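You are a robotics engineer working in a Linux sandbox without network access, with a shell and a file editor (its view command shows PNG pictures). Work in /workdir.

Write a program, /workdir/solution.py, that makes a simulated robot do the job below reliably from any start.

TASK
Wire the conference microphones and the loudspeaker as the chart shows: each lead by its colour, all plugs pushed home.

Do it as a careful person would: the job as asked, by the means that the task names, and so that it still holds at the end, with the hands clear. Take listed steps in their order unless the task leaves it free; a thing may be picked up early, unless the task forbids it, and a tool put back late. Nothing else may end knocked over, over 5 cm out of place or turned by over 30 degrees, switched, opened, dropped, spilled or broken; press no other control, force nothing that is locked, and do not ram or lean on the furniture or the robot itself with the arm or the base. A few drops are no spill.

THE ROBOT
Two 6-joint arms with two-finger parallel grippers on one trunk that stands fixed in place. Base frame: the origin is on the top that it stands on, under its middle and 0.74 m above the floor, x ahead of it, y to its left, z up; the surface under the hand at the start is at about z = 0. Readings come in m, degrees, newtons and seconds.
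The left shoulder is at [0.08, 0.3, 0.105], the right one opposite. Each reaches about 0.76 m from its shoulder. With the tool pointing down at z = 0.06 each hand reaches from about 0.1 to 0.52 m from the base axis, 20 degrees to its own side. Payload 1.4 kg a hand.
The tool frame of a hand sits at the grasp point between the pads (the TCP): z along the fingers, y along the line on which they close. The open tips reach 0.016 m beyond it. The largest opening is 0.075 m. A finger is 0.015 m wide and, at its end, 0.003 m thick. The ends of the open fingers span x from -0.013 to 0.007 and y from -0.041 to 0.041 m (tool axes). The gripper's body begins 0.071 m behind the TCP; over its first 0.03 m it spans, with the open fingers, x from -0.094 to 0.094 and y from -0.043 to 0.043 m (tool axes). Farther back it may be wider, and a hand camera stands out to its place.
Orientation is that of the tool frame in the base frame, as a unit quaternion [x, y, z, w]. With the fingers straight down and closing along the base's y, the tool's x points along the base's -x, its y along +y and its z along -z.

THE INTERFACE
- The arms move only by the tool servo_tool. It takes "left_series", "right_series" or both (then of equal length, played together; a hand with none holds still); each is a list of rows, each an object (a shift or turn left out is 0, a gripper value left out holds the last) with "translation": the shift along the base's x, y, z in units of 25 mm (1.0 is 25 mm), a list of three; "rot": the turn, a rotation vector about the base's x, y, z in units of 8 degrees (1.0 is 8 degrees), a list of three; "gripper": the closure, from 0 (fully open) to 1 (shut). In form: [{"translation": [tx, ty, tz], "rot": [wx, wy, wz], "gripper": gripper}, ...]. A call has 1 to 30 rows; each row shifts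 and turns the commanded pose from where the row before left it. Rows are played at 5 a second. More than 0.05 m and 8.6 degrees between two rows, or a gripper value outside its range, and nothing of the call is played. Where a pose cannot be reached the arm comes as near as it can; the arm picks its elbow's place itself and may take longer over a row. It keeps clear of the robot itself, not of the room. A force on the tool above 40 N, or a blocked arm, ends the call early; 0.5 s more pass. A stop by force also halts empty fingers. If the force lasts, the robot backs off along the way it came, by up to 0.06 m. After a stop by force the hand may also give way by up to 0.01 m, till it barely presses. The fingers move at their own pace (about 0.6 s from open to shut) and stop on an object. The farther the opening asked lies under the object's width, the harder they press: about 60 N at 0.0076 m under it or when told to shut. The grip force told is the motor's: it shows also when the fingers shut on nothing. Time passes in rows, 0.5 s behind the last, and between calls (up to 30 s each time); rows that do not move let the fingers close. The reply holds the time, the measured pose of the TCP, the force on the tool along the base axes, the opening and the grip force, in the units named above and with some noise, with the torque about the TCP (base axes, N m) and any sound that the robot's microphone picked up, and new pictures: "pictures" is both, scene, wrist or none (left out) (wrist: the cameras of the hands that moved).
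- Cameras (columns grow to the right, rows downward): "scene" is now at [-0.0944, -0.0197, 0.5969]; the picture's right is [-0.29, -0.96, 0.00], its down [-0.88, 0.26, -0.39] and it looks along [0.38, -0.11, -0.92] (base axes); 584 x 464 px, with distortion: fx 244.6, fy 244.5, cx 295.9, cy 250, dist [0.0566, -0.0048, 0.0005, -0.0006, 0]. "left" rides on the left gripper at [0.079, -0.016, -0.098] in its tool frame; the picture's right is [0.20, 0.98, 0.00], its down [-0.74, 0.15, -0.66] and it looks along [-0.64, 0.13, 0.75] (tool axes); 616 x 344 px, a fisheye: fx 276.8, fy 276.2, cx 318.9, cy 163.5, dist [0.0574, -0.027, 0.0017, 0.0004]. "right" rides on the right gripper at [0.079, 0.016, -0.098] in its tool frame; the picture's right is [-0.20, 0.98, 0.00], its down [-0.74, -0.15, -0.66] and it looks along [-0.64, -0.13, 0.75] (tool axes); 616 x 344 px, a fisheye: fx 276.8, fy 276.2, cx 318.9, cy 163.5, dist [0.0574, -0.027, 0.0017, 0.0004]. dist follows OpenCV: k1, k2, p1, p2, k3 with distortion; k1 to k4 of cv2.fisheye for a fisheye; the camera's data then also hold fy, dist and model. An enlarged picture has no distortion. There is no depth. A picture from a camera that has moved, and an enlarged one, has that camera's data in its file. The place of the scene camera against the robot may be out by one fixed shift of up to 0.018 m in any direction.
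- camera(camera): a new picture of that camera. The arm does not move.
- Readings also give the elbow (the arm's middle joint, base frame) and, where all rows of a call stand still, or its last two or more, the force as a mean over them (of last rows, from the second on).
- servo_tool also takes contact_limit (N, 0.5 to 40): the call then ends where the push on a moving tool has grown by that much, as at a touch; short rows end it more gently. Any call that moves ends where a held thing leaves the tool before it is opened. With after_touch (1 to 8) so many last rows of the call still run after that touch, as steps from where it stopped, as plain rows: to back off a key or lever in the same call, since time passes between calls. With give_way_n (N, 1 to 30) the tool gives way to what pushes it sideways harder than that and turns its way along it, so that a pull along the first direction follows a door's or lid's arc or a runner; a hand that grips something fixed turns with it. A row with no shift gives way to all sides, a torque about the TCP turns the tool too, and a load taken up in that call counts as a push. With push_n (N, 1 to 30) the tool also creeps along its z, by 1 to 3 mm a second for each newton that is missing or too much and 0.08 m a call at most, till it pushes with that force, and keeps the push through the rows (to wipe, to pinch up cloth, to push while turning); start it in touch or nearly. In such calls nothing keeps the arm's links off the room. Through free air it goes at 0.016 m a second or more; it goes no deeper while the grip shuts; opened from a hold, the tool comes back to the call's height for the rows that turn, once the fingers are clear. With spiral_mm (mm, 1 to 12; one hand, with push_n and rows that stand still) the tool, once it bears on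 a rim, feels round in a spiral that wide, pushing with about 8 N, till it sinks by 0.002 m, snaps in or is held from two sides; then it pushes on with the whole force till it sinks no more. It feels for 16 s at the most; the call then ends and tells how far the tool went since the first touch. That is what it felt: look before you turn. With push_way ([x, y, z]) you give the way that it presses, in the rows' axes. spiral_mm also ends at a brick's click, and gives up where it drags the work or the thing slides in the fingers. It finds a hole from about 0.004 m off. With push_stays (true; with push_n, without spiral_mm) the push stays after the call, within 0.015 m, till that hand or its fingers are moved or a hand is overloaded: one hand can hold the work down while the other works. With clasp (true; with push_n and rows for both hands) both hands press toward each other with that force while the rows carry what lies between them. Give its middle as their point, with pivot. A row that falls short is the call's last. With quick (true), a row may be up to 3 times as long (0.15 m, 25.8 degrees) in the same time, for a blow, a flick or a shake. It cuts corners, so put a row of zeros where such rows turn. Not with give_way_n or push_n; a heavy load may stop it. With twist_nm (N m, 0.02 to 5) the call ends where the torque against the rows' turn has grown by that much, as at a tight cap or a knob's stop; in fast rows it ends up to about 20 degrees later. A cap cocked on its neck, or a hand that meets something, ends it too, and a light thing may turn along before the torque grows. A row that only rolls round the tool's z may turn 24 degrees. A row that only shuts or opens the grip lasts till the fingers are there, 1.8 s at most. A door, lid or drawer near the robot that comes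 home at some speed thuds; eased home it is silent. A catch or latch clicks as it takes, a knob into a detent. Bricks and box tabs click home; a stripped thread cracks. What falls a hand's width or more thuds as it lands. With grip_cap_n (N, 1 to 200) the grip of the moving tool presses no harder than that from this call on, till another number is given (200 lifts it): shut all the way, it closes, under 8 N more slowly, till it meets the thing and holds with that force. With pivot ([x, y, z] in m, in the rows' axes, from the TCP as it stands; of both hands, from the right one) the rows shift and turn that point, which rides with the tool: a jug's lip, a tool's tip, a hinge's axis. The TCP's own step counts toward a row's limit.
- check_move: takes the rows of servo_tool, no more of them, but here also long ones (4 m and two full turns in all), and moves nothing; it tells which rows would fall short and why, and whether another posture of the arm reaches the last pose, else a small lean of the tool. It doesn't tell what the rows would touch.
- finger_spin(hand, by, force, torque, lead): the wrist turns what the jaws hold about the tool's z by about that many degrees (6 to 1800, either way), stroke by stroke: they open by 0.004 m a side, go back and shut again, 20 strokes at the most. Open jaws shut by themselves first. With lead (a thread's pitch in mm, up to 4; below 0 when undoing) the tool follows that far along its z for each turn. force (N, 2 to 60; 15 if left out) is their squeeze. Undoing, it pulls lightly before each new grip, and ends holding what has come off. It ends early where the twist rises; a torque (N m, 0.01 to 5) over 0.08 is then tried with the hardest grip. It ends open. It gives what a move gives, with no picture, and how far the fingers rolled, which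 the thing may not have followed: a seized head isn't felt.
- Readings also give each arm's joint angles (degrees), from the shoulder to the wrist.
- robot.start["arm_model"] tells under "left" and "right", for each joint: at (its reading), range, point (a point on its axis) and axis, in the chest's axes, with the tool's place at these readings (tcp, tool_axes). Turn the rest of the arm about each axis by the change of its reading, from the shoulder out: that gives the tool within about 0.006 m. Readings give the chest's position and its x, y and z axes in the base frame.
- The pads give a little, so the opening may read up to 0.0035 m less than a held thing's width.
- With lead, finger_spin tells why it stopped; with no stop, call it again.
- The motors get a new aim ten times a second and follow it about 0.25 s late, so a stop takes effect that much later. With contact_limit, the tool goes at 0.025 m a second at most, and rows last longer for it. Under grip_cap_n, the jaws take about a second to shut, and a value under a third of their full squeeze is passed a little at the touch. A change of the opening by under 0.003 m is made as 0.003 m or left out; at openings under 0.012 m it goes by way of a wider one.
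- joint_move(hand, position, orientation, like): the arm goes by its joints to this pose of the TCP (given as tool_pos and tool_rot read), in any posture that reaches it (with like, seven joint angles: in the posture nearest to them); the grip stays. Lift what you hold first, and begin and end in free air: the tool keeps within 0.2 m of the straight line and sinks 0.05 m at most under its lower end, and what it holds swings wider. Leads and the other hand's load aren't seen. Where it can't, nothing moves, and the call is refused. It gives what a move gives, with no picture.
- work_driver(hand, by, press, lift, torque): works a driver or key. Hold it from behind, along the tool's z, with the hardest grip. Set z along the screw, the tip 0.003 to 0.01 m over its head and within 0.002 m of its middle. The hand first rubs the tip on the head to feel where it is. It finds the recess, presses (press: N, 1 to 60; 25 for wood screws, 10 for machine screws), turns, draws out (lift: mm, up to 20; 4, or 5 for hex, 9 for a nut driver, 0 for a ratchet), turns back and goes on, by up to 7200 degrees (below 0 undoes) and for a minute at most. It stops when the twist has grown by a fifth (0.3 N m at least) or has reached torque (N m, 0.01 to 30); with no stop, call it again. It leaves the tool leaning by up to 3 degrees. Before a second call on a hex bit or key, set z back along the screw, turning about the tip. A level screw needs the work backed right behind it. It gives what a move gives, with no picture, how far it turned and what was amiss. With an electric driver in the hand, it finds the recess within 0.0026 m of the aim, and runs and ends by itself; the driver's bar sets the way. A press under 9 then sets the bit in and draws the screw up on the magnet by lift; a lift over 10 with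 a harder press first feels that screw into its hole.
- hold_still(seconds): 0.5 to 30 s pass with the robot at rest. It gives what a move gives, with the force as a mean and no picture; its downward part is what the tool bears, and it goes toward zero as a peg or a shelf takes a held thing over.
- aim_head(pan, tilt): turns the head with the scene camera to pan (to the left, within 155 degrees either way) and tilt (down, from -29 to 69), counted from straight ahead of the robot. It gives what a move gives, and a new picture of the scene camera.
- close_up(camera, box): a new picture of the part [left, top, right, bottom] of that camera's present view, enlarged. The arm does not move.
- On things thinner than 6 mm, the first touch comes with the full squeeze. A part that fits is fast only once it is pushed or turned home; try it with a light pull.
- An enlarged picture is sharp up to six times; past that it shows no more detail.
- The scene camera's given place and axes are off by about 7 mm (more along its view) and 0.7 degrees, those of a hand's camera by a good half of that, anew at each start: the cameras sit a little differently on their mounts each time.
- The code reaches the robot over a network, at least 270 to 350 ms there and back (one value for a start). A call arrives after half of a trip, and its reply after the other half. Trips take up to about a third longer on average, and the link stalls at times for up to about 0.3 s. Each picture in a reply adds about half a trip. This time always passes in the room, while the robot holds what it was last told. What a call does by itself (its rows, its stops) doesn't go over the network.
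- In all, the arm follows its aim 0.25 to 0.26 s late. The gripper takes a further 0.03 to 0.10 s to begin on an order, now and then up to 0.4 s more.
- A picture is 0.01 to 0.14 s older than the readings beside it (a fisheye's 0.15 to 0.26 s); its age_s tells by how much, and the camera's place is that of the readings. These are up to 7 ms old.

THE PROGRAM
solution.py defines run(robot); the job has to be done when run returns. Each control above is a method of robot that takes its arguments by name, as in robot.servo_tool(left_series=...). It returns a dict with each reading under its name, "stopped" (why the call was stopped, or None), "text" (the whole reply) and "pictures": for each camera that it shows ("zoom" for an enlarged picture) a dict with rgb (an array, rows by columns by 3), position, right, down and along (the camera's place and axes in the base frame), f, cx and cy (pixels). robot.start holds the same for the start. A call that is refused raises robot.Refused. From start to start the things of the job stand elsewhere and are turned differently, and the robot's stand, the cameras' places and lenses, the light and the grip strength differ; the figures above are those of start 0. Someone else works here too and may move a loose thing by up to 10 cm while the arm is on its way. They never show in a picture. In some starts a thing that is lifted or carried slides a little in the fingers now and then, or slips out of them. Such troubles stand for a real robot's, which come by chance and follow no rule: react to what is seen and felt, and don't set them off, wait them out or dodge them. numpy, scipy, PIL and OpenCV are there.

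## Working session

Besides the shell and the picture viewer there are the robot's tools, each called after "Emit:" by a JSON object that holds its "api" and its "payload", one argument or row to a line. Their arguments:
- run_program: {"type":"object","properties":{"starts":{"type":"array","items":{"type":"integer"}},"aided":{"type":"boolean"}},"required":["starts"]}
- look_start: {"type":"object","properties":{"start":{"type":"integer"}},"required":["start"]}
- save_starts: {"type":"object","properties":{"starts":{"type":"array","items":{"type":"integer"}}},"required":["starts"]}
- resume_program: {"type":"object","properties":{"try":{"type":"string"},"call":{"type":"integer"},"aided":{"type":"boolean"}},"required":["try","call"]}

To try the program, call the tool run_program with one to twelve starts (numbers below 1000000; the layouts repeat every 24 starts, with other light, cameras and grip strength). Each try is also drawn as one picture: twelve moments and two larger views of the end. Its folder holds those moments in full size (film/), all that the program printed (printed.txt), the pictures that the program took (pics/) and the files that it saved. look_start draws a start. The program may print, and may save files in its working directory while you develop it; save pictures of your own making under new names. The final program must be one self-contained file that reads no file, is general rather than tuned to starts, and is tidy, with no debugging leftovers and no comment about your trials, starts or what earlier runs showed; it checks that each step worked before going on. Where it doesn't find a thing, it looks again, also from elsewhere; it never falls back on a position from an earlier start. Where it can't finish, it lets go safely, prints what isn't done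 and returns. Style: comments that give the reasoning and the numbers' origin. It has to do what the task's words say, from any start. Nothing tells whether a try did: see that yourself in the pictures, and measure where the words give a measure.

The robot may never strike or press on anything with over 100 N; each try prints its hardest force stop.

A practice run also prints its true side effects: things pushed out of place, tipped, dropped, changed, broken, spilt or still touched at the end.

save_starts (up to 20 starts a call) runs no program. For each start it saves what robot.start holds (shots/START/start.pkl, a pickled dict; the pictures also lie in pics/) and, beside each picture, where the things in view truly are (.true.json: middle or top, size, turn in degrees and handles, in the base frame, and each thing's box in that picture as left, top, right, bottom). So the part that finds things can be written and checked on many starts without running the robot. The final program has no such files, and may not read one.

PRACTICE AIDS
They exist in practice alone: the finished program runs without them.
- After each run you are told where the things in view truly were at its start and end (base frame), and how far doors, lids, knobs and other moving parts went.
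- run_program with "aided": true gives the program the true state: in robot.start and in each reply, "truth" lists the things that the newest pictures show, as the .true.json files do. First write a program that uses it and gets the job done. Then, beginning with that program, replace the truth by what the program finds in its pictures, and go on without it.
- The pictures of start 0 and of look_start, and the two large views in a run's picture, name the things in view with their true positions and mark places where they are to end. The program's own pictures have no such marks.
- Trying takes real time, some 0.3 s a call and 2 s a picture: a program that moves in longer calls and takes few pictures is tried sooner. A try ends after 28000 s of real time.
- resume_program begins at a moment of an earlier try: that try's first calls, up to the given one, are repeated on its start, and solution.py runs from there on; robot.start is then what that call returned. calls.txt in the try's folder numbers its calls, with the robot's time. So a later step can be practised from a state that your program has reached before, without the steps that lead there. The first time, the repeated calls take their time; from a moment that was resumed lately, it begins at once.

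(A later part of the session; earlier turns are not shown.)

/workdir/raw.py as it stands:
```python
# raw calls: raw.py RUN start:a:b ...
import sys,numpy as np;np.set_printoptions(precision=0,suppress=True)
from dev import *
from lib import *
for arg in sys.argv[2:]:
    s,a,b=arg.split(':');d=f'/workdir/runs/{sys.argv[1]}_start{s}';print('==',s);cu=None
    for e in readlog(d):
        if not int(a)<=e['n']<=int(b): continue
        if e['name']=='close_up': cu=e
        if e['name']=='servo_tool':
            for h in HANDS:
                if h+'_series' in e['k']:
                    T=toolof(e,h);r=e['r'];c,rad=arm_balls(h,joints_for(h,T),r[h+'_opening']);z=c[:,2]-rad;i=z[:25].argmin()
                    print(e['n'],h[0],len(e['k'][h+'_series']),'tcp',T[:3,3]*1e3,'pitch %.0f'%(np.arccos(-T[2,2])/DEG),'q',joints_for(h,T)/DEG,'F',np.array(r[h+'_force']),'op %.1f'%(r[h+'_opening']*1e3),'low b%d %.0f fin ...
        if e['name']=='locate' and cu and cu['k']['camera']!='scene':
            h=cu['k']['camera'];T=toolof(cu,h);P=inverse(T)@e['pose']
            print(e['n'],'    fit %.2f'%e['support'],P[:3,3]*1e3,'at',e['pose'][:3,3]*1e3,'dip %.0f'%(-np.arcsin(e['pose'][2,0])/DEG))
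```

```bash
cd /workdir; cat src/80_sight.py src/85_hands.py
```

```text
# ------------------------------------------------------------------------------------------------
# What the head camera finds on the table
# ------------------------------------------------------------------------------------------------

TILE = 0.22  # the radius of a view with about a pixel to the millimetre
TILES = grid((0.46, 0.22, 0.7), (0, -0.28, 0.28, -0.56, 0.56), 0.02).reshape(-1, 3)


class Lookout:
    def __init__(self, rig, bench):
        self.rig, self.bench = rig, bench
        self.pan = None
        self.swerve = 0  # degrees by which the head looks past what it is to see
        self.duds = []  # the places where a hand has gone for a plug in vain

    def view(self, middle, radius):
        """Turns the head only for what lies far to a side, where the lens is least true."""
        pan = self.swerve + 30 * round(np.arctan2(middle[Y], middle[X] + 0.3) / (75 * DEG))
        if pan != self.pan:
            self.rig.call("aim_head", pan=pan, tilt=50)
            self.pan = pan
        return head_view(self.rig, middle, radius, self.bench.head_fix)

    def change_view(self):
        """Look from another angle, and swing the folded arms away from what they may be hiding."""
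        self.swerve = 15 if self.swerve <= 0 else -15
        for hand in HANDS:
            outward = np.sign(ARM_BASE[hand][Y]) * RANDOM.uniform(20, 70)
            self.rig.visit(hand, [rest_joints(outward * DEG)])

    def find_units(self):
        """Search the table for all units.  Their known height shows the camera's error in that."""
        units, sightings = self.bench.units, []
        for middle in TILES:
            view = self.view(middle, TILE)
            sightings += sight_units(view, middle, 0.3, units.values())
            fits = best_sightings(sightings)
            if sum(fit.support > 0.75 for fit in fits.values()) == len(units):
                break
        if len(fits) < len(units):
            raise Setback(f"not in sight: {', '.join(set(units) - set(fits))}")
        height = np.median([fit.pose[Z, 3] for fit in fits.values()])
        for name, fit in fits.items():
            units[name].pose = at_level(view, fit.pose, height)
        self.bench.correct(UP * (UNIT_HEIGHT - height))
        self.bench.mark_row()

    def read_chart(self):
        row = self.bench.row
        units = sorted(self.bench.units.values(), key=lambda unit: -unit.pose[:3, 3] @ row[:3, Y])
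        guess = row @ CHART_FOOT @ shift(z=0.2)
        return Chart(units).read(self.view(guess[:3, 3], TILE), guess)

    def follow(self, unit):
        """Find a unit again, as it may have been moved.  Gives the view, if that shows it."""
        bench, middle = self.bench, unit.pose[:3, 3]
        view = self.view(middle, TILE)
        fit = locate(view, unit, unit.pose @ turn(Z, np.array([0, -6, 6]) * DEG),
                     (30, 30, 5, 0.01, 0.01, 8), 0.02, bench.plug_bodies(unit))
        if fit.support < 0.65:
            sightings = sight_units(view, middle, TILE, bench.units.values())
            fit = clearly_better(fit, best_sightings(sightings).get(unit.name, fit))
        if fit.support < 0.5:  # something hides it; the hand's camera will have to find it
            return None
        unit.pose = at_level(view, fit.pose, UNIT_HEIGHT)
        return view

    def review(self, unit):
        """Strike off the plugs that are no longer in a unit, and note how proud the others stand."""
        bench, view = self.bench, self.follow(unit)
        for key, colour in list(bench.plugged.items()):
            if view and key[0] == unit.name:
                seated = bench.socket(key) @ SEATED
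                fit = reduce(clearly_better, (
                    fit_outline(view, Plug(colour), shift(z=rise * MM) @ seated,
                                (0.3, 1, 5, 1, 1, 1), 4 * MM, axes=unit.pose) for rise in (0, 6, 12)))
                bench.rises[key] = (fit.pose - seated)[Z, 3]
                if fit.support < 0.45:  # an empty socket gives up to 0.4, a plug over 0.6
                    del bench.plugged[key]

    def loose_plugs(self, plug, near, count, further=7):
        """The poses of up to `count` plugs that lie `near` a point, or in some `further` views."""
        fits = []
        for middle in [near, *TILES[np.argsort(length(TILES - near))[:further]]]:
            view = self.view(middle, TILE)
            if middle is near:
                self.note_clutter(view, middle)
            for pixel in plug_spots(view, plug.colour, view.scale(middle)):
                fits += [fit_loose_plug(view, plug, pixel, level)
                         for level in self.levels(view, pixel)]
            found = []
            for fit in sorted(fits, key=lambda fit: -self.trust(fit)):
                pixel = view.pixels(fit.pose[:3, 3])
                if fit.support > 0.58 and all(length(view.pixels(other.pose[:3, 3]) - pixel)
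                                              > 0.012 * view.scale(middle) for other in found):
                    found.append(fit)
            if sum(self.trust(fit) > 0.72 for fit in found) >= count:
                break
        if not found:
            raise Setback(f"no loose {plug.colour} plug is in sight")
        return [fit.pose for fit in found[:count] if self.trust(fit) > self.trust(found[0]) - 0.2]

    def trust(self, fit):
        """Less on top of the units, where lettering and socket plates can pass for a white plug."""
        return (fit.support - 0.12 * (fit.pose[Z, 3] > UNIT_HEIGHT)
                - 0.06 * sum(length(fit.pose[:3, 3] - dud) < 0.015 for dud in self.duds))

    def levels(self, view, pixel):
        """What a loose plug that is seen at a pixel may rest on: the table, or a unit's top."""
        bench = self.bench
        not_loose = ([(bench.socket(key) @ SEATED, 0.015) for key in bench.plugged]
                     + [(self.rig.tool(hand), 0.06) for hand in HANDS])
        for level in (0, UNIT_HEIGHT):
            spot = view.at_height(pixel, level + PLUG_RADIUS)
            sight = np.linspace(spot, (spot + view.eye) / 2, 100)
            borne = level == 0 or min(box_distance(spot, *each) for each in bench.casings()) < 0.012
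            in_sight = min(box_distance(sight, *each).min() for each in bench.boxes()) > -7 * MM
            if borne and in_sight and all(length(sight - pose[:3, 3]).min() > radius
                                          for pose, radius in not_loose):
                yield level

    def note_clutter(self, view, middle):
        """Note where leads lie before the units, so that the fingers can keep off them."""
        bench = self.bench
        for colour in COLOURS:
            mask = lead_mask(view, colour, view.scale(middle))
            spots = view.at_height(2 * np.argwhere(mask[::2, ::2])[:, ::-1], PLUG_RADIUS)
            bench.leads[colour] = spots[place(inverse(bench.row), spots)[:, X] < UNIT_FRONT - 0.02]


def at_level(view, pose, height):
    """A pose, slid along the line of sight to a height."""
    middle = pose[:3, 3]
    return shift(*view.at_height(view.pixels(middle), height) - middle) @ pose
# ------------------------------------------------------------------------------------------------
# Handling a plug
# ------------------------------------------------------------------------------------------------

# What the shut jaws read on each part, in mm: across the plug's y, across its z, and how far a
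# reading may be from that.  The pads give by about a millimetre.
FLAT_WIDTHS = {"body": (16.0, 14.1, 1.6), "nose": (10.5, 7.0, 1.6), "boot": (7.0, 7.0, 4.0)}
ROUND_WIDTHS = {"body": (13.2, 13.2, 1.3), "nose": (5.2, 5.2, 1.6), "boot": (7.0, 7.0, 4.0)}
FULL_SQUEEZE = 7.6 * MM  # the jaws press hardest when told to shut this far beyond what they hold


def turned_like(pose, other, angles):
    """A plug's pose, rolled by that one of some angles which brings it nearest to another."""
    options = pose @ turn(X, np.array(angles) * DEG)
    return options[(options[:, :3, :3] * other[:3, :3]).sum((1, 2)).argmax()]


def squared(held, angles):
    """A plug's pose in the tool frame after the jaws have centred it and squared it up."""
    pitch = np.arctan2(-held[Z, X], held[X, X])
    return turned_like(shift(held[X, 3], 0, held[Z, 3]) @ turn(Y, pitch), held, angles)


class Hands:
    def __init__(self, rig, bench):
        self.rig, self.bench = rig, bench
        self.plug = None  # the shape that is being handled
        self.anchor = None  # where its cable is fast, if the other end is in
        self.held = {}  # hand -> the plug's pose in its tool frame
        self.engaged = set()  # the hands whose fingers are round the plug, open or shut
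        self.mismatch = dict.fromkeys(HANDS, np.zeros(3))  # how far off a hand finds the other
        self.bias = dict.fromkeys(HANDS, np.zeros(3))  # and what the head camera has shown

    # -- moving ----------------------------------------------------------------------------------

    def fold(self, hand):
        """Lift a hand from where it starts and fold the arm, before anything is known of the room."""
        rig = self.rig
        tool, q = rig.tool(hand), rig.joints(hand)
        out = length(tool[:2, 3] - ARM_BASE[hand][:2])
        rig.visit(hand, [rest_joints(q[0], out, min(tool[Z, 3] + 0.06, 0.3), 12 * DEG),
                         rest_joints(q[0], out, 0.3, 40 * DEG), rest_joints()])

    def calibrate(self, hand):
        """Find how the camera sits on a hand, against one background after another."""
        rig = self.rig
        for pitch, yaw in ((58, 0), (72, 0), (50, 0), (85, 0), (65, 20), (65, -20)):
            rig.visit(hand, [rest_joints(yaw * DEG, 0.24, 0.37, pitch * DEG)], opening=FULL_OPENING)
            backdrop = hand_view(rig, hand, 0.27, 0.07)
            sightings = []
            for opening in (0.04, 0.012):
                opening = rig.grip(hand, opening)
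                view = hand_view(rig, hand, 0.27, 0.07)
                sightings.append((view, rig.tool(hand), opening, fingertip_pixels(view, backdrop)))
            rig.grip(hand, FULL_OPENING)
            fix = None if any(s[-1] is None for s in sightings) else fit_mount(sightings)
            if fix is not None:
                rig.mount[hand] = fix @ rig.mount[hand]
                rig.visit(hand, [rest_joints()])
                return
        raise Setback(f"the {hand} camera does not show its fingertips")

    def tails(self, tools):
        """Where the cable leaves those plugs that are fast, with the hands at some tool poses."""
        tails = [place(tools[hand] @ self.held[hand], TAIL) for hand in tools if hand in self.held]
        return tails if self.anchor is None else [*tails, self.anchor]

    def travel(self, goals, opening=None):
        """Go to joint angles (by hand) on a free way; with a plug, slowly and within its cable."""
        rig = self.rig
        now = {hand: rig.joints(hand) for hand in HANDS}
        carrying = any(hand in self.held for hand in goals)

        def by_hand(postures):
            return dict(zip(goals, np.swapaxes(postures, 0, 1)))

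        def room(postures):
            q = now | by_hand(postures)
            balls = {hand: rig.balls(hand, q[hand]) for hand in HANDS}
            tools = {hand: tool_pose(hand, q[hand]) for hand in HANDS}
            tails, gaps = self.tails(tools), [ball_clearance(*balls.values())]
            for hand in goals:
                gaps += [self.bench.clearance(balls[hand]), foot_clearance(tools[hand])]
                if carrying and len(tails) == 2:  # the cable must not get caught behind the camera
                    gaps += [self.plug.leash + 0.04 - length(np.subtract(*tails)),
                             line_clearance(tools[hand], *tails) + 0.02]
            return np.min(gaps, 0)

        start, goal = (np.array([each[hand] for hand in goals]) for each in (now, goals))
        if np.abs(goal - start).max() > 1.5 * DEG:
            rig.follow(by_hand(plan_route(start, goal, room, 0.015 if carrying else 0.03)), opening)

    def move(self, hand, tool, opening=None):
        self.travel({hand: nearest_joints(hand, tool)}, opening)

    def rest(self, hand):
        self.travel({hand: rest_joints()})

    def lay_out(self, hand, tools, is_caught):
        """Lift a lead clear of all others and lay it out straight, by way of some tool poses.

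        The fingers first sway away from the cable, or they would scoop it up as they lean forward.
        A cable that `is_caught` behind a finger's root falls out when they sway the other way.
        """
        rig = self.rig
        top, *stops = joints_for(hand, tools)
        upright, *turning = plan_turn_about(self.bench, hand, rig.joints(hand), top,
                                            (-75, 30) if is_caught else (50,))
        self.travel({hand: upright})
        rig.visit(hand, turning, 0.02)
        self.travel({hand: top})
        rig.call("hold_still", seconds=2)  # for the lead to stop swinging
        rig.visit(hand, stops, 0.015)

    # -- gripping --------------------------------------------------------------------------------

    def look_at_plug(self, hand, guess, reach=0.012, is_lying=False):
        """The plug's fit in a hand's camera, when it may be `reach` from a guess.

        Of one that `is_lying` about, the head camera may have mixed up the sides or the ends.
        """
        view = hand_view(self.rig, hand, 0.3 + 5 * reach, 0.15)
        seek = partial(seek_plug, view, self.plug, covers=self.rig.finger_solids(hand), reach=reach,
                       enough=0.8 if is_lying else 0.7)
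        fit = seek(guess)
        if is_lying:
            axis, angle, chance = (Z, 180, 0.08) if self.plug.is_round else (X, 90, 0.02)
            other = seek(guess @ turn(axis, angle * DEG))
            fit = other if other.support > fit.support + chance else fit
        return fit if gap(fit.pose, guess)[0] < reach + 0.025 else Fit(guess, 0.0)

    def check_sight(self, hand, fit):
        if fit.support < 0.4:
            raise Setback(f"the {hand} camera does not show the {self.plug.colour} plug")
        return fit

    def find(self, hand, guess, hold, is_lying=False):
        """Stand off from a grasp and find the plug; should a finger hide it, step aside."""
        def trust(fit):  # one that does not lie about is turned as expected, to within 12 degrees
            angle = gap(fit.pose, guess)[1] * (not is_lying)
            return fit.merit(guess) - 0.15 * ramp(angle, 12 * DEG, 24 * DEG)

        tool = guess @ hold @ STAND_OFF
        self.move(hand, tool, LOOK_OPENING)
        fit = self.look_at_plug(hand, guess, 0.035, is_lying)
        for aside in np.copysign(0.025, (inverse(tool) @ fit.pose)[Y, 3]) * np.array([1, -1]):
            if trust(fit) < (0.6 if is_lying else 0.51):
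                self.rig.glide(hand, tool @ shift(y=aside))
                fit = max(fit, self.look_at_plug(hand, guess, 0.035, is_lying), key=trust)
        return self.check_sight(hand, fit)

    def track(self, hand, before):
        """Look again after a short move.

        A poor fit, as with the cable right behind the plug, is mostly wrong in size and thus in
        distance.  That is therefore weighed against what the fit before has said.
        """
        fit = self.check_sight(hand, self.look_at_plug(hand, before.pose))
        eye = (self.rig.tool(hand) @ self.rig.mount[hand])[:3, 3]
        ray = fit.pose[:3, 3] - eye
        doubt = 0.8 * ramp(before.support - fit.support, 0.03, 0.2)
        pose = shift(*doubt * ray * (length(before.pose[:3, 3] - eye) / length(ray) - 1)) @ fit.pose
        if np.any(np.greater(gap(before.pose, pose), (0.03, 40 * DEG))):
            raise Setback(f"the plug has moved away from the {hand} hand")
        return Fit(pose, max(fit.support, before.support - 0.04))

    def close_in(self, hand, seen, hold, opening, is_lying=False):
        """Steer the open jaws round a plug that was `seen` from afar; gives its pose."""
        rig = self.rig
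        self.engaged.add(hand)
        fit, lift = Fit(seen.pose, seen.support - 0.15), 0

        def goal(back):
            final = off_table(self.plug, fit.pose, hold, opening) if is_lying else hold
            return shift(z=lift) @ fit.pose @ final @ shift(z=-back)

        for back, play in ((0.02, (5 * MM, 0.11 * opening, 6 * MM)), (0, (2 * MM, 3 * MM, 2 * MM))):
            for patience in (0.8, 1, 1.25, 1.5):
                if patience > 1:  # a fingertip that touches something would stick there
                    rig.glide(hand, goal(back + 8 * MM))
                rig.glide(hand, goal(back), 0.012 if back else 0.008, opening)
                if is_lying and rig.force(hand)[Z] > 3.5:  # the table is higher than it seems
                    lift = min(lift + 1.5 * MM, 3 * MM)
                fit = self.track(hand, fit)
                miss = inverse(rig.tool(hand) @ TIPS) @ goal(back) @ TIPS
                miss = max(*np.abs(miss[:3, 3]) / play, length(to_vector(miss)[3:]) / (6 * DEG))
                if miss < patience:
                    break
            if miss > 2.2:
                raise Setback(f"the {hand} hand does not get to the plug")
        return fit.pose

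    def take(self, hand, pose, part):
        """Shut the jaws on a part of the plug; their opening shows which way round it is.

        They are told to shut no further than gives their full squeeze.  Should the plug's body slip
        out, they do not crush the cable that follows it.
        """
        rig = self.rig
        held = inverse(rig.tool(hand)) @ pose
        *widths, leeway = (ROUND_WIDTHS if self.plug.is_round else FLAT_WIDTHS)[part]
        width = rig.grip(hand, max(min(widths) * MM - FULL_SQUEEZE, 0)) / MM
        off = np.abs(width - np.array(widths))
        if off.min() > leeway:
            raise Setback(f"the {hand} hand shut on {width:.1f} mm, not on a plug's {part}")
        self.hold(hand, squared(held, [90 * k for k in range(4) if off[k % 2] == off.min()]))

    def hold(self, hand, held):
        self.held[hand] = held
        axis = place(held, grid(np.linspace(-0.03, self.plug.tip - 0.005, 7), 0, 0))
        self.rig.load[hand] = np.c_[axis, np.full(len(axis), PLUG_RADIUS)]

    def check_grip(self, hand):
        if hand not in self.held or not self.rig.grips(hand):
            raise Setback(f"the {hand} hand no longer holds the {self.plug.colour} plug")

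    def check_hold(self, hand, view):
        """Follow a plug that has slid in the jaws: along the pads, or turning between them.

        Its own cable, or a glint, can draw a fit aside, so the pose from the time of the grip is
        kept unless another one fits clearly better.
        """
        self.check_grip(hand)
        tool, covers = self.rig.tool(hand), self.rig.finger_solids(hand)
        pose = tool @ self.held[hand]
        fit = fit_outline(view, self.plug, pose, (0.01, 0.1, 0.01, 0.01, 0.01, 0.01), 0, covers,
                          axes=tool)
        if fit.support < 0.85:
            pads = tool @ shift(z=0.01)
            turned = pads @ turn(Y, np.array([0, -15, 15, -30, 30]) * DEG) @ inverse(pads) @ pose
            slid = locate(view, self.plug, turned, (2, 0.1, 2, 0.01, 2, 0.01), 0.009, covers, tool)
            if slid.support > max(fit.support + 0.1, 0.6):
                fit = slid
                self.hold(hand, inverse(tool) @ slid.pose)
        if fit.support < 0.3:
            raise Setback(f"the {self.plug.colour} plug is no longer in place in the fingers")

    def let_go(self, hand, distance=0.06):
        """Open the jaws and draw them back along the fingers, on which nothing can catch."""
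        rig = self.rig
        if rig.opening(hand) < NEAR_OPENING - 10 * MM:
            persist(rig.grip, hand, NEAR_OPENING)
        self.held.pop(hand, None)
        self.engaged.discard(hand)
        rig.load[hand] = NO_LOAD
        path = joints_for(hand, rig.tool(hand) @ shift(z=-np.arange(0.01, distance + MM, 0.01)))
        steps = np.abs(np.diff(path, axis=0, prepend=path[:1])).max(1)
        path = path[np.maximum.accumulate(steps) < 8 * DEG]  # a wrist swayed far would swing round
        with suppress(Setback):  # the way on is planned from wherever the hand gets to
            rig.follow({hand: np.clip(path, JOINT_LOW, JOINT_HIGH)})

    def clear(self, hand):
        if hand in self.engaged:
            self.let_go(hand)
        self.rest(hand)

    def lay_down(self, hand, near):
        rig, other = self.rig, OTHER[hand]
        tool = plan_lay_down(self.bench.beside(rig.balls(other)), hand, self.plug, self.held[hand],
                             near, *self.tails({other: rig.tool(other)}))
        self.move(hand, shift(z=0.03) @ tool)
        rig.glide(hand, tool, 0.005)
        self.let_go(hand)

    def pick(self, pick, plan):
        """Pick up a plug.  If from close by it proves to lie otherwise, `plan` makes a new pick."""
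        rig, hand = self.rig, pick.hand
        expected, error = pick.pose[:3, 3], self.bias[hand]
        for _ in range(3):
            seen = self.find(hand, shift(*error) @ pick.pose, pick.grasp, is_lying=True)
            error = (seen.pose[:3, 3] - expected) * [1, 1, 0]
            if gap(seen.pose, pick.pose)[1] < 16 * DEG:
                break
            pose = shift(*expected - seen.pose[:3, 3]) @ seen.pose
            pose[Z, 3] -= min(place(pose, self.plug.corners)[:, Z].min(), 0)
            pick = plan(hand, pose)
            if pick.cost == np.inf:
                raise Setback(f"the {hand} hand cannot get at the {self.plug.colour} plug")
        seen = self.close_in(hand, seen, pick.grasp, pick.opening, is_lying=True)
        self.take(hand, seen, pick.part)
        error = (seen[:3, 3] - expected) * [1, 1, 0]
        if length(error) < 0.045:  # else somebody has moved the plug
            self.bench.correct(0.25 * error)  # the head camera and this arm share the blame
            self.bias[hand] = 0.5 * error
        rig.glide(hand, shift(z=0.05) @ rig.tool(hand))
        return pick.part

    def pass_to(self, taker, part, plan):
        """One hand takes the plug from the other; `plan` gives the meeting for the giver's grasp."""
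        rig, giver = self.rig, OTHER[taker]

        def meet():
            self.check_grip(giver)
            meeting = plan(inverse(self.held[giver]))
            if meeting.cost == np.inf:
                raise Setback("the hands cannot meet")
            held = turned_like(self.held[giver], inverse(meeting.grasps[giver]), self.plug.alike)
            self.move(giver, meeting.pose @ inverse(held))
            pose = rig.tool(giver) @ held
            self.plug.jaws = rig.finger_solids(giver, inverse(held))
            try:
                seen = self.find(taker, shift(*self.mismatch[taker]) @ pose, meeting.grasps[taker])
                seen = self.close_in(taker, seen, meeting.grasps[taker], SNUG_OPENING)
            finally:
                self.plug.jaws = ()
            self.take(taker, seen, part)
            # A grip on the nose leaves no doubt which way round the body is, and thus how wide.
            if part == "body" and gap(rig.tool(taker) @ self.held[taker], seen)[1] > 45 * DEG:
                raise Setback(f"the cable has got between the {taker} hand's jaws")
            error = 0.8 * (seen - pose)[:3, 3]
            self.mismatch = {taker: error, giver: -error}

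        def recover():
            self.clear(taker)
            self.check_grip(giver)
            with suppress(Setback):  # a plug that is held by its nose may be hidden by the fingers
                self.check_hold(giver, hand_view(rig, giver, 0.45, 0.15))
            self.bench.vary()

        persist(meet, recover=recover)
        self.let_go(giver)
```

```bash
cd /workdir; cat src/87_plugging.py src/90_job.py
```

```text
# ------------------------------------------------------------------------------------------------
# Plugging in
# ------------------------------------------------------------------------------------------------

# The tip comes down a little behind the hole, leaning so that its front corner is lowest, and is
# then drawn toward the robot till it drops in.  (Pushed the other way, the leaning hand would wedge
# it against the plate.)  The nose's chamfer takes care of some 2.5 mm to either side.
TOUCH_DOWN = 6.5
# For each try: from how far aside the tip comes (mm), how far aside it feels (mm) and how far the
# plug leans (degrees).  The camera shows a plug's lean in the fingers only to within 6 degrees.
SWEEPS = ((45, 0, 9), (30, 0, 5), (-30, 1.5, 13), (0, -1.5, 9))
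PUSHES = (20, 25, 32)  # newtons: push fits take up to 24, and the joints' friction swallows up to 8
# A cable that lies over the gripper's far corner slides off when that corner turns toward its other
# end and the hand steps away: mm toward the back, aside and up, then degrees of roll and of lean.
SHEDDING = np.array([(0, 0, 0, 0, 0), (-35, 40, 0, 55, 0), (-40, 80, 10, 55, 35),
                     (-50, 130, 25, 60, 35), (-55, 170, 35, 60, 35)])


class Plugging:
    """One plug's way into a socket.  Places are those of its tip in the socket's frame, in mm."""

    def __init__(self, hands, hand, key):
        self.hands, self.rig, self.bench, self.plug = hands, hands.rig, hands.bench, hands.plug
        self.hand, self.key = hand, key
        self.unit = replace(self.bench.units[key[0]])  # as this hand sees it, with its arm's errors
        self.seat = plan_seat(self.bench, hand, self.plug, key, hands.held[hand])
        self.home = (PLUG_FACE - self.plug.tip) / MM
        far_end = ARM_BASE[OTHER[hand]] if hands.anchor is None else hands.anchor
        self.side = -np.sign(place(inverse(self.bench.socket(key)), far_end)[Y])  # free of cable
        self.snaps = self.rig.snaps  # those that had been heard before

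    def tool_for(self, x, y, z, tilt=0):
        return (self.unit.socket(self.key[1]) @ shift(x * MM, y * MM, z * MM) @ turn(Y, tilt * DEG)
                @ shift(z=-self.home * MM) @ self.seat @ inverse(self.hands.held[self.hand]))

    def point(self):
        return place(self.hands.held[self.hand], [self.plug.tip, 0, 0])

    def tip(self):
        frame = inverse(self.unit.socket(self.key[1])) @ self.rig.tool(self.hand)
        return place(frame, self.point()) / MM

    def tilt(self):
        pose = inverse(self.unit.pose) @ self.rig.tool(self.hand) @ self.hands.held[self.hand]
        return -np.arcsin(pose[X, X]) / DEG

    def look(self, first=False):
        """Where the tip is, from one picture that shows both the plug and the unit."""
        rig, hand, unit = self.rig, self.hand, self.unit
        view = hand_view(rig, hand, 0.45, 0.15)
        self.hands.check_hold(hand, view)
        pose = rig.tool(hand) @ self.hands.held[hand]
        covers = [*rig.finger_solids(hand), place(pose, self.plug.body), place(pose, self.plug.nose)]
        guesses = (guesses_round(view, unit.pose, range(-36, 37, 12), (0, -5, 5)) if first
                   else guesses_round(view, unit.pose, (0, -7, 7)))
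        doubt = (20, 20, 20, 4, 4, 4)
        rough = locate(view, unit, guesses, doubt, 0.04 if first else 0.015, covers).pose
        covers += self.bench.plug_bodies(replace(unit, pose=rough))
        fit = fit_outline(view, unit, rough, doubt, 4 * MM, covers)
        if fit.support < 0.45:
            raise Setback(f"the {hand} camera does not show {unit.name}")
        unit.pose = fit.pose
        return self.tip()

    def stroke(self, *stops):
        """Move through stops: (row, x, y, z, tilt, newtons toward the back, newtons upward)."""
        rows, *columns = np.array(stops).T
        x, y, z, tilt, *forces = (np.interp(np.arange(rows[-1]) + 1, rows, each) for each in columns)
        with suppress(Setback):  # the next look shows how far it got
            self.rig.stroke(self.hand, self.tool_for(x, y, z, tilt), self.point(),
                            np.transpose(forces) @ self.unit.pose[:3, [X, Z]].T)

    def press(self, force, tilt):
        with suppress(Setback):  # a blocked arm merely stops pressing
            self.rig.press(self.hand, self.point(), force, self.tool_for(0, 0, 0, tilt))

    def aim(self, aside, tilt):
        """Hover over the socket.  Coming from `aside` wipes a cable that lies there off it."""
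        with suppress(Setback):
            self.rig.glide(self.hand, self.tool_for(-4, aside, 15), 0.008)
        self.rig.glide(self.hand, self.tool_for(TOUCH_DOWN, 0, 10, tilt), 0.008)
        for _ in range(5):
            if np.all(np.abs(self.look() - (TOUCH_DOWN, 0, 6)) < (2.5, 1.5, 6)):
                break
            self.rig.glide(self.hand, self.tool_for(TOUCH_DOWN, 0, 5, tilt), 0.008)

    def feel(self, y, tilt):
        """Feel for the hole along a line."""
        x, _, z = self.tip()
        self.stroke((0, x, y, z, tilt, 0, 0), (4, TOUCH_DOWN, y, -1, tilt, 0, 0),
                    (7, TOUCH_DOWN, y, -2, tilt, 0.5, -3))
        x, aside, z = self.look()
        # Metal on the plate has a friction of nearly 1, so the pull is stronger than the push.
        for pull, push in ((3.5, 3), (5, 1.5)):
            if not self.is_in() and x > -1:
                self.stroke((0, x, aside, -1, tilt, 0, -push), (6, 0, y, -2, tilt, 2 - pull, -push),
                            (16, -7, y, -3, tilt, -pull, -push), (24, -3, y, -5, -tilt / 5, -1, -5))
                x, aside, z = self.look()

    def is_in(self):
        x, y, z = self.tip()
        return z < -2 and np.hypot(x, y) < 10

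    def push_home(self, forces):
        """Straighten the plug, and rock it while pushing: it jams when it is 3 degrees off."""
        x, y, z = self.tip()
        self.stroke((0, x, y, z, self.tilt(), 0, -5), (8, x, y, min(z, self.home + 4), 0, 0, -8))
        for force, tilt in itertools.product(forces, (0, -2, -4, -2, 0, 2, 4, 2)):
            if self.rig.snaps == self.snaps:
                self.press(force, tilt)

    def is_home(self):
        """A plug that has not been heard to snap is pulled: it comes out again unless it is home."""
        self.rig.relax(self.hand)
        if self.rig.snaps > self.snaps:
            return True
        self.withdraw()
        return self.is_deep()

    def is_deep(self):
        return self.look()[Z] < self.home + 2

    def withdraw(self):
        """Pull straight out, more gently than would lift the unit."""
        x, y, z = self.tip()
        self.stroke((0, x, y, z, self.tilt(), 0, 2), (10, x, y, max(z, 0), 0, 0, 2),
                    (14, x, y, 12, 0, 0, 0))
        self.rig.relax(self.hand)

    def lookout(self):
        """The tool pose from which the hand first looks at the unit."""
        return self.tool_for(-50, 30 * self.side, 42)

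    def insert(self):
        for aside, y, lean in SWEEPS:
            # A hand that leans by more than 53 degrees has its camera level with the unit's top.
            spare = 53 - np.arccos(self.hands.held[self.hand][Z, X]) / DEG
            tilt = 0 if self.plug.is_round else -min(lean, spare)
            if not self.is_in():
                self.aim(aside * self.side, tilt / 2)
                with suppress(Setback):
                    self.feel(y, tilt)
            if self.is_in():
                self.push_home(PUSHES)
            if self.is_home():
                return
        raise Setback(f"the {self.plug.colour} plug does not snap into {' '.join(self.key)}")

    def run(self):
        """Put the plug in and push it home."""
        self.hands.move(self.hand, self.lookout())
        self.look(first=True)
        try:
            self.insert()
            self.bench.found_home[self.key] = self.rig.pops
        except Setback:
            self.bench.found_home.pop(self.key, None)
            if not self.is_in():  # else it is pushed again later: carrying it off would drag the unit
                raise
        self.bench.plugged[self.key] = self.plug.colour

    def leave(self):
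        """Let go and draw back.  A pull beyond the 2 N that friction shows is the cable's."""
        start = self.rig.tool(self.hand)
        for distance in (0.1, RETREAT - 0.1):
            self.hands.let_go(self.hand, distance)
            if self.rig.force(self.hand) @ start[:3, Z] > 3:
                return self.shed_cable(start @ shift(z=-0.05))

    def shed_cable(self, start):
        x, y, z, roll, lean = SHEDDING.T
        steps = self.unit.pose[:3, :3] @ [x, self.side * y, z] * MM
        tools = shift(*steps) @ start @ turn(Z, self.side * roll * DEG) @ turn(Y, lean * DEG)
        for tool in tools:
            with suppress(Setback):  # what is out of reach is left out
                self.rig.visit(self.hand, [nearest_joints(self.hand, tool)], 0.012)

    def push_again(self):
        """Push home a plug that has been gripped in its socket."""
        self.look(first=True)
        self.push_home(PUSHES[:1] if self.is_deep() else PUSHES)
        self.rig.relax(self.hand)
        if self.rig.snaps == self.snaps and not self.is_deep():
            raise Setback(f"the {self.plug.colour} plug does not go home in {' '.join(self.key)}")
        self.bench.found_home[self.key] = self.rig.pops
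# ------------------------------------------------------------------------------------------------
# The job
# ------------------------------------------------------------------------------------------------

TRIES = 10  # for each lead; after half of them the other leads get their turn first
LAST_CALL = 4500  # seconds, some three times what the job takes: after that no new try is begun


class Lead:
    """One try at plugging in those ends of a lead that are still loose."""

    def __init__(self, job, colour):
        self.rig, self.bench, self.lookout, self.hands = job.rig, job.bench, job.lookout, job.hands
        self.plug = self.hands.plug = Plug(colour)
        self.sockets, self.snags = job.sockets(colour), job.snags
        self.bench.whim = min(job.tries[colour], 4)
        middle = np.mean([self.bench.socket(key)[:3, 3] for key in self.sockets], 0)
        self.front = np.r_[middle[:2] - 0.12 * self.bench.row[:2, X], PLUG_RADIUS]  # on the table
        self.note_anchor()

    def note_anchor(self):
        self.pops = self.rig.pops
        self.hands.anchor = next((place(self.bench.socket(key) @ SEATED, TAIL)
                                  for key in self.sockets if key in self.bench.plugged), None)

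    def empty_sockets(self, worker):
        """That nearer the helper comes first: the hands will have to meet within a cable of it."""
        return sorted((key for key in self.sockets if key not in self.bench.plugged),
                      key=lambda key: length(self.bench.socket(key)[:3, 3] - ARM_BASE[OTHER[worker]]))

    def pick_up(self, poses, onward):
        """Pick up one of some plugs; `onward` gives the cost of going on, by hand and part."""
        def plan(hand, pose):
            bench = self.bench.beside(self.rig.balls(OTHER[hand]))
            return plan_pick(bench, hand, self.plug, pose, onward[hand])

        pick = cheapest(plan(hand, pose) for hand in onward for pose in poses)
        if pick.cost == np.inf:
            raise Setback(f"the {self.plug.colour} plug cannot be got at")
        self.lookout.duds.append(pick.pose[:3, 3])
        part = self.hands.pick(pick, plan)
        self.lookout.duds.pop()
        return pick.hand, part

    def fetch(self):
        """Bring a plug into a hand that reaches the sockets, gripped for plugging; gives that hand."""
        bench, hands, plug = self.bench, self.hands, self.plug
        costs = {hand: bench.whim * RANDOM.random() + sum(plan_plugging(bench, hand, plug, key)[0]
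                                                          for key in self.empty_sockets(hand))
                 for hand in HANDS}
        detour = DETOUR + min(costs.values())
        poses = persist(self.lookout.loose_plugs, plug, self.front, 2 if hands.anchor is None else 1,
                        recover=self.lookout.change_view)
        hand, part = self.pick_up(poses, {
            hand: {"body": min(costs[hand], detour), "nose": costs[OTHER[hand]] + 1, "boot": detour}
            for hand in HANDS})
        if part == "nose":
            self.hand_over(OTHER[hand])
            return OTHER[hand]
        if part == "boot" or costs[hand] > detour:
            raise Setback(f"the {plug.colour} plug has to be laid down better first")
        self.regrip(hand)
        return hand

    def final_grasp(self, worker):
        return plan_plugging(self.bench, worker, self.plug, self.empty_sockets(worker)[0])[1]

    def meeting(self, worker, vice, roll=0):
        """Where the worker can take a plug for plugging from the helper's grasp, the `vice`."""
        hold = turn(X, roll) @ self.final_grasp(worker)
        return plan_meeting(self.bench, self.plug, worker, hold, vice, self.hands.anchor, self.front)

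    def regrip(self, worker):
        """The worker, who holds a plug by its body, has the helper hold it and takes it anew."""
        hands, final = self.hands, self.final_grasp(worker)
        hands.pass_to(OTHER[worker], "nose", lambda hold: plan_regrip(
            self.bench, self.plug, worker, hold, final, hands.anchor, self.front))
        hands.pass_to(worker, "body", partial(self.meeting, worker))
        hands.rest(OTHER[worker])

    def hand_over(self, worker):
        """The helper, who has picked a plug up by its nose, gives it to the worker.

        If the helper's fingers are in the way of the plug's wide faces, it takes another round.
        """
        hands, helper = self.hands, OTHER[worker]
        if self.plug.is_round or self.meeting(worker, inverse(hands.held[helper])).cost < 4:
            hands.pass_to(worker, "body", partial(self.meeting, worker))
            hands.rest(helper)
        else:
            hands.pass_to(worker, "body", partial(self.meeting, worker, roll=90 * DEG))
            self.regrip(worker)

    def fetch_far_end(self, worker):
        """Bring the other plug into the helper's hand.

        Left loose, it would be dragged up against the units, where no hand gets at it.  A free
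        cable leaves it over 0.19 m behind the worker, one that is caught on a finger 0.15 m.
        If swaying the hand does not free that, it takes a new grip.
        """
        rig, hands, helper, colour = self.rig, self.hands, OTHER[worker], self.plug.colour
        curls, is_caught = [], False
        for _ in range(6):
            hands.clear(helper)
            hands.check_hold(worker, hand_view(rig, worker, 0.45, 0.15))
            tools, landing = persist(plan_lay_out, self.bench, worker, self.plug, curls)
            with suppress(Setback):
                hands.lay_out(worker, tools, is_caught)
                pose, = self.lookout.loose_plugs(self.plug, landing[:3, 3], 1, further=0)
                if gap(pose, rig.tool(worker))[0] > 0.19:
                    if self.plug.is_round and pose[:3, X] @ landing[:3, X] < -0.5:
                        pose = pose @ turn(Z, np.pi)  # its cable has passed for its nose
                    curls.append(inverse(landing) @ pose)
                    return self.pick_up([pose], {helper: {"nose": 0}})
                self.snags[colour] += 1
                if self.snags[colour] > 3:
                    return self.fetch_knotted_end(worker, landing[:3, 3])
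                if is_caught:
                    break
                is_caught = True
            self.bench.vary()
        raise Setback(f"the {helper} hand cannot get the other {colour} plug")

    def fetch_knotted_end(self, worker, spot):
        """A lead that stays short has a loose knot, as comes of lifting one whose ends lie crossed.

        The worker leans out of the way.  If the helper cannot get at the other plug's nose, it
        takes any part and draws the knot small.
        """
        rig, helper = self.rig, OTHER[worker]
        self.plug.leash = KNOTTED_LEASH
        rig.glide(worker, rig.tool(worker) @ turn(Y, -30 * DEG))
        start = rig.tool(worker)[:3, 3]
        poses = self.lookout.loose_plugs(self.plug, (start + spot) / 2, 1, further=0)
        if self.pick_up(poses, {helper: {"nose": 0, "body": DETOUR, "boot": DETOUR}})[1] != "nose":
            way = 0.88 * spot + 0.12 * start + 0.015 * UP - rig.tool(helper)[:3, 3]
            rig.glide(helper, shift(*way) @ rig.tool(helper), 0.008)
            raise Setback(f"the {self.plug.colour} lead has a knot")

    def carry_both(self, plugging):
        worker, helper = plugging.hand, OTHER[plugging.hand]
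        waiting = plan_waiting(self.bench, helper, self.hands.held[helper], plugging.key,
                               plugging.tool_for(0, 0, 0))
        self.hands.travel({worker: nearest_joints(worker, plugging.lookout()),
                           helper: nearest_joints(helper, waiting)})

    def plug_first(self, worker):
        plugging = Plugging(self.hands, worker, self.empty_sockets(worker)[0])
        persist(self.carry_both, plugging, recover=self.bench.vary)
        plugging.run()
        self.note_anchor()
        plugging.leave()
        persist(self.hands.rest, worker)

    def plug_last(self, worker):
        """Not if the other plug may have come out: it could then not be drawn from among the units."""
        if self.rig.pops > self.pops:
            raise Setback("a plug has been heard to come out")
        key, = self.empty_sockets(worker)

        def plug_in():
            plugging = Plugging(self.hands, worker, key)
            plugging.run()
            return plugging

        def recover():
            self.regrip(worker)
            self.lookout.follow(self.bench.units[key[0]])

        persist(plug_in, recover=recover).leave()

    def reseat(self, key):
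        """Grip a plug that stands proud of its socket, and push it home."""
        bench, hands, plug = self.bench, self.hands, self.plug
        del bench.plugged[key]  # for now it is nothing to keep clear of
        plans = {hand: plan_plugging(bench, hand, plug, key) for hand in HANDS}
        hand = min(HANDS, key=lambda hand: plans[hand][0])
        hold = plans[hand][1]
        try:
            seat = plan_seat(bench, hand, plug, key, inverse(hold))
            seen = hands.find(hand, bench.socket(key) @ seat, hold)
            hands.take(hand, hands.close_in(hand, seen, hold, SNUG_OPENING), "body")
            Plugging(hands, hand, key).push_again()
        finally:
            bench.plugged[key] = plug.colour
            if hand in hands.engaged:
                hands.let_go(hand, RETREAT)

    def connect(self):
        worker = self.fetch()
        if self.hands.anchor is None:
            self.fetch_far_end(worker)
            self.plug_first(worker)
            self.hand_over(worker)
        self.plug_last(worker)

    def tidy_up(self):
        """Lay down what is still held, and fold the arms."""
        rig, hands = self.rig, self.hands
        holding = [hand for hand in hands.held if rig.grips(hand)]
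        if gap(rig.tool("left"), rig.tool("right"))[0] < 0.07:  # both hold the same plug
            holding = holding[:1]
        for hand in sorted(HANDS, key=lambda hand: hand in holding):
            if hand in holding:
                with suppress(Setback):
                    hands.lay_down(hand, self.front)
            hands.clear(hand)


class Job:
    def __init__(self, robot):
        self.rig, self.bench = Rig(robot), Bench()
        self.lookout, self.hands = Lookout(self.rig, self.bench), Hands(self.rig, self.bench)
        self.wiring = {}  # (unit, socket) -> colour
        self.tries = Counter()  # by colour
        self.snags = Counter()  # how often each lead has not come out straight

    def prepare(self):
        for hand in HANDS:
            persist(self.hands.fold, hand)
        for hand in HANDS:
            persist(self.hands.calibrate, hand)
        persist(self.lookout.find_units, recover=self.lookout.change_view)
        self.wiring = persist(self.lookout.read_chart, recover=self.lookout.change_view)

    def sockets(self, colour):
        return [key for key in self.wiring if self.wiring[key] == colour]

    def is_proud(self, key):
        """Whether a plug that is in may not be home.

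        The head camera mostly tells a flat plug's height to within 1.2 mm, and a white one's half
        as well.  A cable behind the plug can add 4 mm, so it takes more to overrule the ear.
        """
        bench = self.bench
        doubt = (2.5 if self.wiring[key] == "white" else 1.2) * MM
        doubt += 4 * MM * (bench.found_home.get(key) == self.rig.pops)
        return key in bench.plugged and (key not in bench.found_home
                                         or bench.rises.get(key, 0) > doubt)

    def missing(self):
        return [key for key in self.wiring if key not in self.bench.plugged or self.is_proud(key)]

    def rank(self, colour):
        """The middle leads come first, which clears the table where the hands meet."""
        return (self.tries[colour] // (TRIES // 2),
                sum(length(self.bench.socket(key)[:2, 3] - BETWEEN_ARMS)
                    for key in self.sockets(colour)))

    def work(self):
        while True:
            for unit in self.bench.units.values():
                self.lookout.review(unit)
            colour = min((self.wiring[key] for key in self.missing()), key=self.rank, default=None)
            if colour is None or self.tries[colour] == TRIES or self.rig.reading["t"] > LAST_CALL:
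                return
            lead = Lead(self, colour)
            try:
                for key in filter(self.is_proud, lead.sockets):
                    lead.reseat(key)
                if any(key not in self.bench.plugged for key in lead.sockets):
                    lead.connect()
            except Setback as setback:
                print(f"Setback with the {colour} lead: {setback}")
            self.tries[colour] += 1
            persist(lead.tidy_up)


def run(robot):
    job = Job(robot)
    try:
        job.prepare()
        job.work()
    except Setback as setback:
        print(f"Cannot go on: {setback}")
    if not job.wiring:
        print("Not done: no lead is plugged in")
    for key in job.missing():
        print(f"Not done: the {job.wiring[key]} lead is not home in {' '.join(key)}")
```

```bash
cd /workdir; cat nn.sh sb.py t60.py state.py; ./nn.sh 048 486:290:345
```

```text
for a in "${@:2}"; do IFS=: read s a b <<< "$a"; echo -n "== $s: "; awk -F'[][]' -v a=$a -v b=$b '$2>=a && $2<=b' runs/$1_start$s/notes.txt | grep -v -e ' fit ' -e CHECKP | sed -E 's/ +/ /g; s/^\[[0-9]+\] press ([0-9]+) \[[^]]*\] z /p\1:/; s/ yaw.*//; s/\[ /[/g; s/EXTRA stopped in row [0-9]+ \([a-z ]+\): the//' | cut -c1-60 | tr '\n' ' '; echo; done
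import sys,cv2,numpy as np,glob
r=sys.argv[1];size=int(sys.argv[2]);ims=[]
for a in sys.argv[3:]:
    s,n=a.split(':');fs=glob.glob(f'runs/{r}_start{s}/setback_*.jpg')+glob.glob(f'runs/{r}_start{s}/end_*.jpg')
    f=min(fs,key=lambda f:abs(int(f.split('_')[-1][:-4])-int(n)))
    im=cv2.resize(cv2.imread(f),(size,size),interpolation=cv2.INTER_AREA);cv2.putText(im,s+':'+f.split('_')[-1][:-4],(3,14),0,.5,(0,255,0));ims.append(im)
c=min(len(ims),1500//size)
while len(ims)%c: ims.append(ims[0]*0)
cv2.imwrite('v/a.png',np.vstack([np.hstack(ims[i:i+c]) for i in range(0,len(ims),c)]))
# close_up picture at/before given call: t60.py RUN size start:call[:cam[:x,y,half]]
import sys
from dev import *
import lib
ims=[];C={};size=int(sys.argv[2])
for a in sys.argv[3:]:
    s,n,*rest=a.split(':');n=int(n);d=f'/workdir/runs/{sys.argv[1]}_start{s}'
    if d not in C: C[d]=[e for e in readlog(d) if e['name']=='close_up' and 'file' in e]
    cam=rest[0] if rest else ''
    e=[e for e in C[d] if e['n']<=n and e['k']['camera'].startswith(cam)][-1];p=load(e['file']);v=lib.View(p)
    if len(rest)>1:
        x,y,h=map(float,rest[1].split(','));P=lib.shift(x/1e3,y/1e3,.02)
        ims.append(cropfit(v,None,P,h/1e3,size,f"{s}:{e['n']}"))
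    else:
        im=cv2.resize(v.rgb,None,fx=size/v.rgb.shape[1],fy=size/v.rgb.shape[1],interpolation=cv2.INTER_AREA)
        im=np.clip(im*1.3,0,255).astype(np.uint8);cv2.putText(im,f"{s}:{e['n']} {e['k']['camera']}",(2,12),0,.4,(255,255,255));ims.append(im)
tile(ims,max(1,1340//size),'v/a.png')
"""offline state of a run at a call"""
from dev import *
from lib import *
import lib,re
def state(run,n):
    d='/workdir/runs/'+run
    ck=max((f for f in glob.glob(d+'/ck*.pkl') if int(f.split('ck')[-1][:-4])<=n),key=lambda f:int(f.split('ck')[-1][:-4]))
    st=pickle.load(open(ck,'rb'));b=Bench();b.__dict__.update(st['bench'])
    for k,p in st['units'].items(): b.units[k].pose=p
    L=[e for e in readlog(d) if e['n']<=n];e=[e for e in L if 'r' in e][-1]
    rig=Rig.__new__(Rig);rig.__dict__.update(st['rig']);rig.reading=e['r'];rig.told=e['told']
    b.__dict__.pop("clutter",None)
    return b,rig,L
def loose(run,n):
    l=[l for l in open('/workdir/runs/'+run+'/notes.txt') if ' loose ' in l and int(l[1:l.index(']')])<=n][-1]
    v=[float(x) for x in re.findall(r'-?\d+',l)][1:7]
    P=shift(*np.array(v[:3])*MM);P[:3,:3]=Rotation.from_euler('ZYX',v[3:],degrees=True).as_matrix();return P
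== 486: [293] take left body 13.6 [-5.4 -0.5 14.7] lean 20 [294] pass_to right nose t=758 [309] take right nose 4.9 [1.5 -0.7 36.7] lean -90 [309] let_go left t=796 [311] pass_to left body t=800 [327] take left body 12.8 [0.6 0.8 9.1] lean 123 [327] let_go right t=834 [330] EXTRA None {'heard': 'pop'} [332] landing [255 -22 8](-90,0,0) 0 [332] lay_out left t=846 [340] loose [248 -14 7](-74,1,1) [340] pick right nose cost 0.0 lean -150 t=883 
```

```bash
cd /workdir; python raw.py 048 486:318:336
```

```text
== 486
318 l 4 tcp [273.  164.7 106.1] pitch 67 q [  9.9  -5.9 149.4  31.6 -66.8  78.6] F [ 1.2  2.7 -1.2] op 26.4 low b18 34 fing 54  
319     fit 0.78 [ 0.3 -0.4 30.4] at [279.1 137.3  94.5] dip -8
320 l 6 tcp [277.5 146.2  99.4] pitch 67 q [  4.2  -8.2 154.2  14.4 -65.1  92.4] F [-1.3  0.6  0.5] op 26.4 low b18 28 fing 47  
321     fit 0.55 [-3.5 -1.  13.9] at [282.2 135.4  91.1] dip -15
321     fit 0.69 [-1.8 -1.1 10.9] at [281.2 137.3  93.8] dip -9
321     fit 0.69 [-1.8 -1.1 10.9] at [281.2 137.3  93.9] dip -9
322 l 5 tcp [282.5 146.3  99.2] pitch 67 q [  4.3  -3.7 150.3  20.9 -66.4  90.9] F [-0.3  1.6  1. ] op 26.4 low b18 27 fing 47  
323     fit 0.69 [-0.6  3.4 10. ] at [280.9 137.2  94.1] dip -9
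323     fit 0.69 [-0.6  3.4 10.1] at [280.9 137.1  94. ] dip -9
324 l 4 tcp [280.7 153.4 101.2] pitch 66 q [  6.3  -4.1 149.2  25.9 -66.1  86.2] F [ 1.1  0.1 -0.2] op 26.7 low b18 30 fing 50  
325 l 4 tcp [280.1 145.6  97.3] pitch 67 q [  4.1  -4.5 151.2  19.8 -65.8  91.2] F [ 1.   0.  -1.7] op 26.7 low b18 26 fing 46  
326     fit 0.71 [0.6 0.8 9.1] at [280.7 137.1  94.1] dip -9
327 l 2 tcp [280.2 145.9  97.3] pitch 67 q [  4.2  -4.5 151.2  20.  -65.8  91. ] F [1.3 0.2 0.3] op 12.8 low b18 26 fing 47  
328 r 2 tcp [259.5  95.  126.8] pitch 83 q [ 42.5  22.2 134.9 -56.8  50.9 -97.8] F [ 0.4 -1.1  1.4] op 33.9 low b0 45 fing 77  
329 r 9 tcp [262.7  35.8 130.7] pitch 83 q [ 33.9  15.  142.5 -53.6  59.4 -94.3] F [ 1.6  0.2 -0.8] op 33.9 low b0 45 fing 81  
330 r 22 tcp [ 277.3 -298.2  337.3] pitch 51 q [  0.3 -29.3  84.9  73.6   0.2  -0. ] F [0.2 1.1 0.6] op 33.9 low b0 45 fing 324  pop
331 r 4 tcp [ 278.2 -300.9  331. ] pitch 50 q [ -0.3 -29.3  86.   73.4   0.2   0.3] F [-0.7 -0.2  0.2] op 33.9 low b0 45 fing 318  
332     fit 0.67 [ 1.2 -0.   8.2] at [281.2 138.   95.1] dip -8
333 l 15 tcp [233.5  23.5 110.5] pitch 0 q [-49.9  11.1  95.7  73.1  -0.4  90.2] F [-1.7  1.8  0.2] op 12.8 low b0 45 fing 94  
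334 l 30 tcp [343.6 126.6 141. ] pitch 23 q [-49.9  10.8  96.1  72.1  23.4 -77.2] F [-1.7  2.  -2.2] op 12.8 low b0 45 fing 124  
335 l 7 tcp [380.3 158.5 200.8] pitch 49 q [-49.9  10.4  96.4  71.7  49.1 -78.1] F [-2.4  5.3 -2.7] op 12.8 low b0 45 fing 179  
336 l 29 tcp [ 253.2 -140.4  366.2] pitch 59 q [-73.7  10.   62.6  48.7   6.6 -77.6] F [-1.4  1.1 -2.5] op 12.8 low b0 45 fing 350  
```

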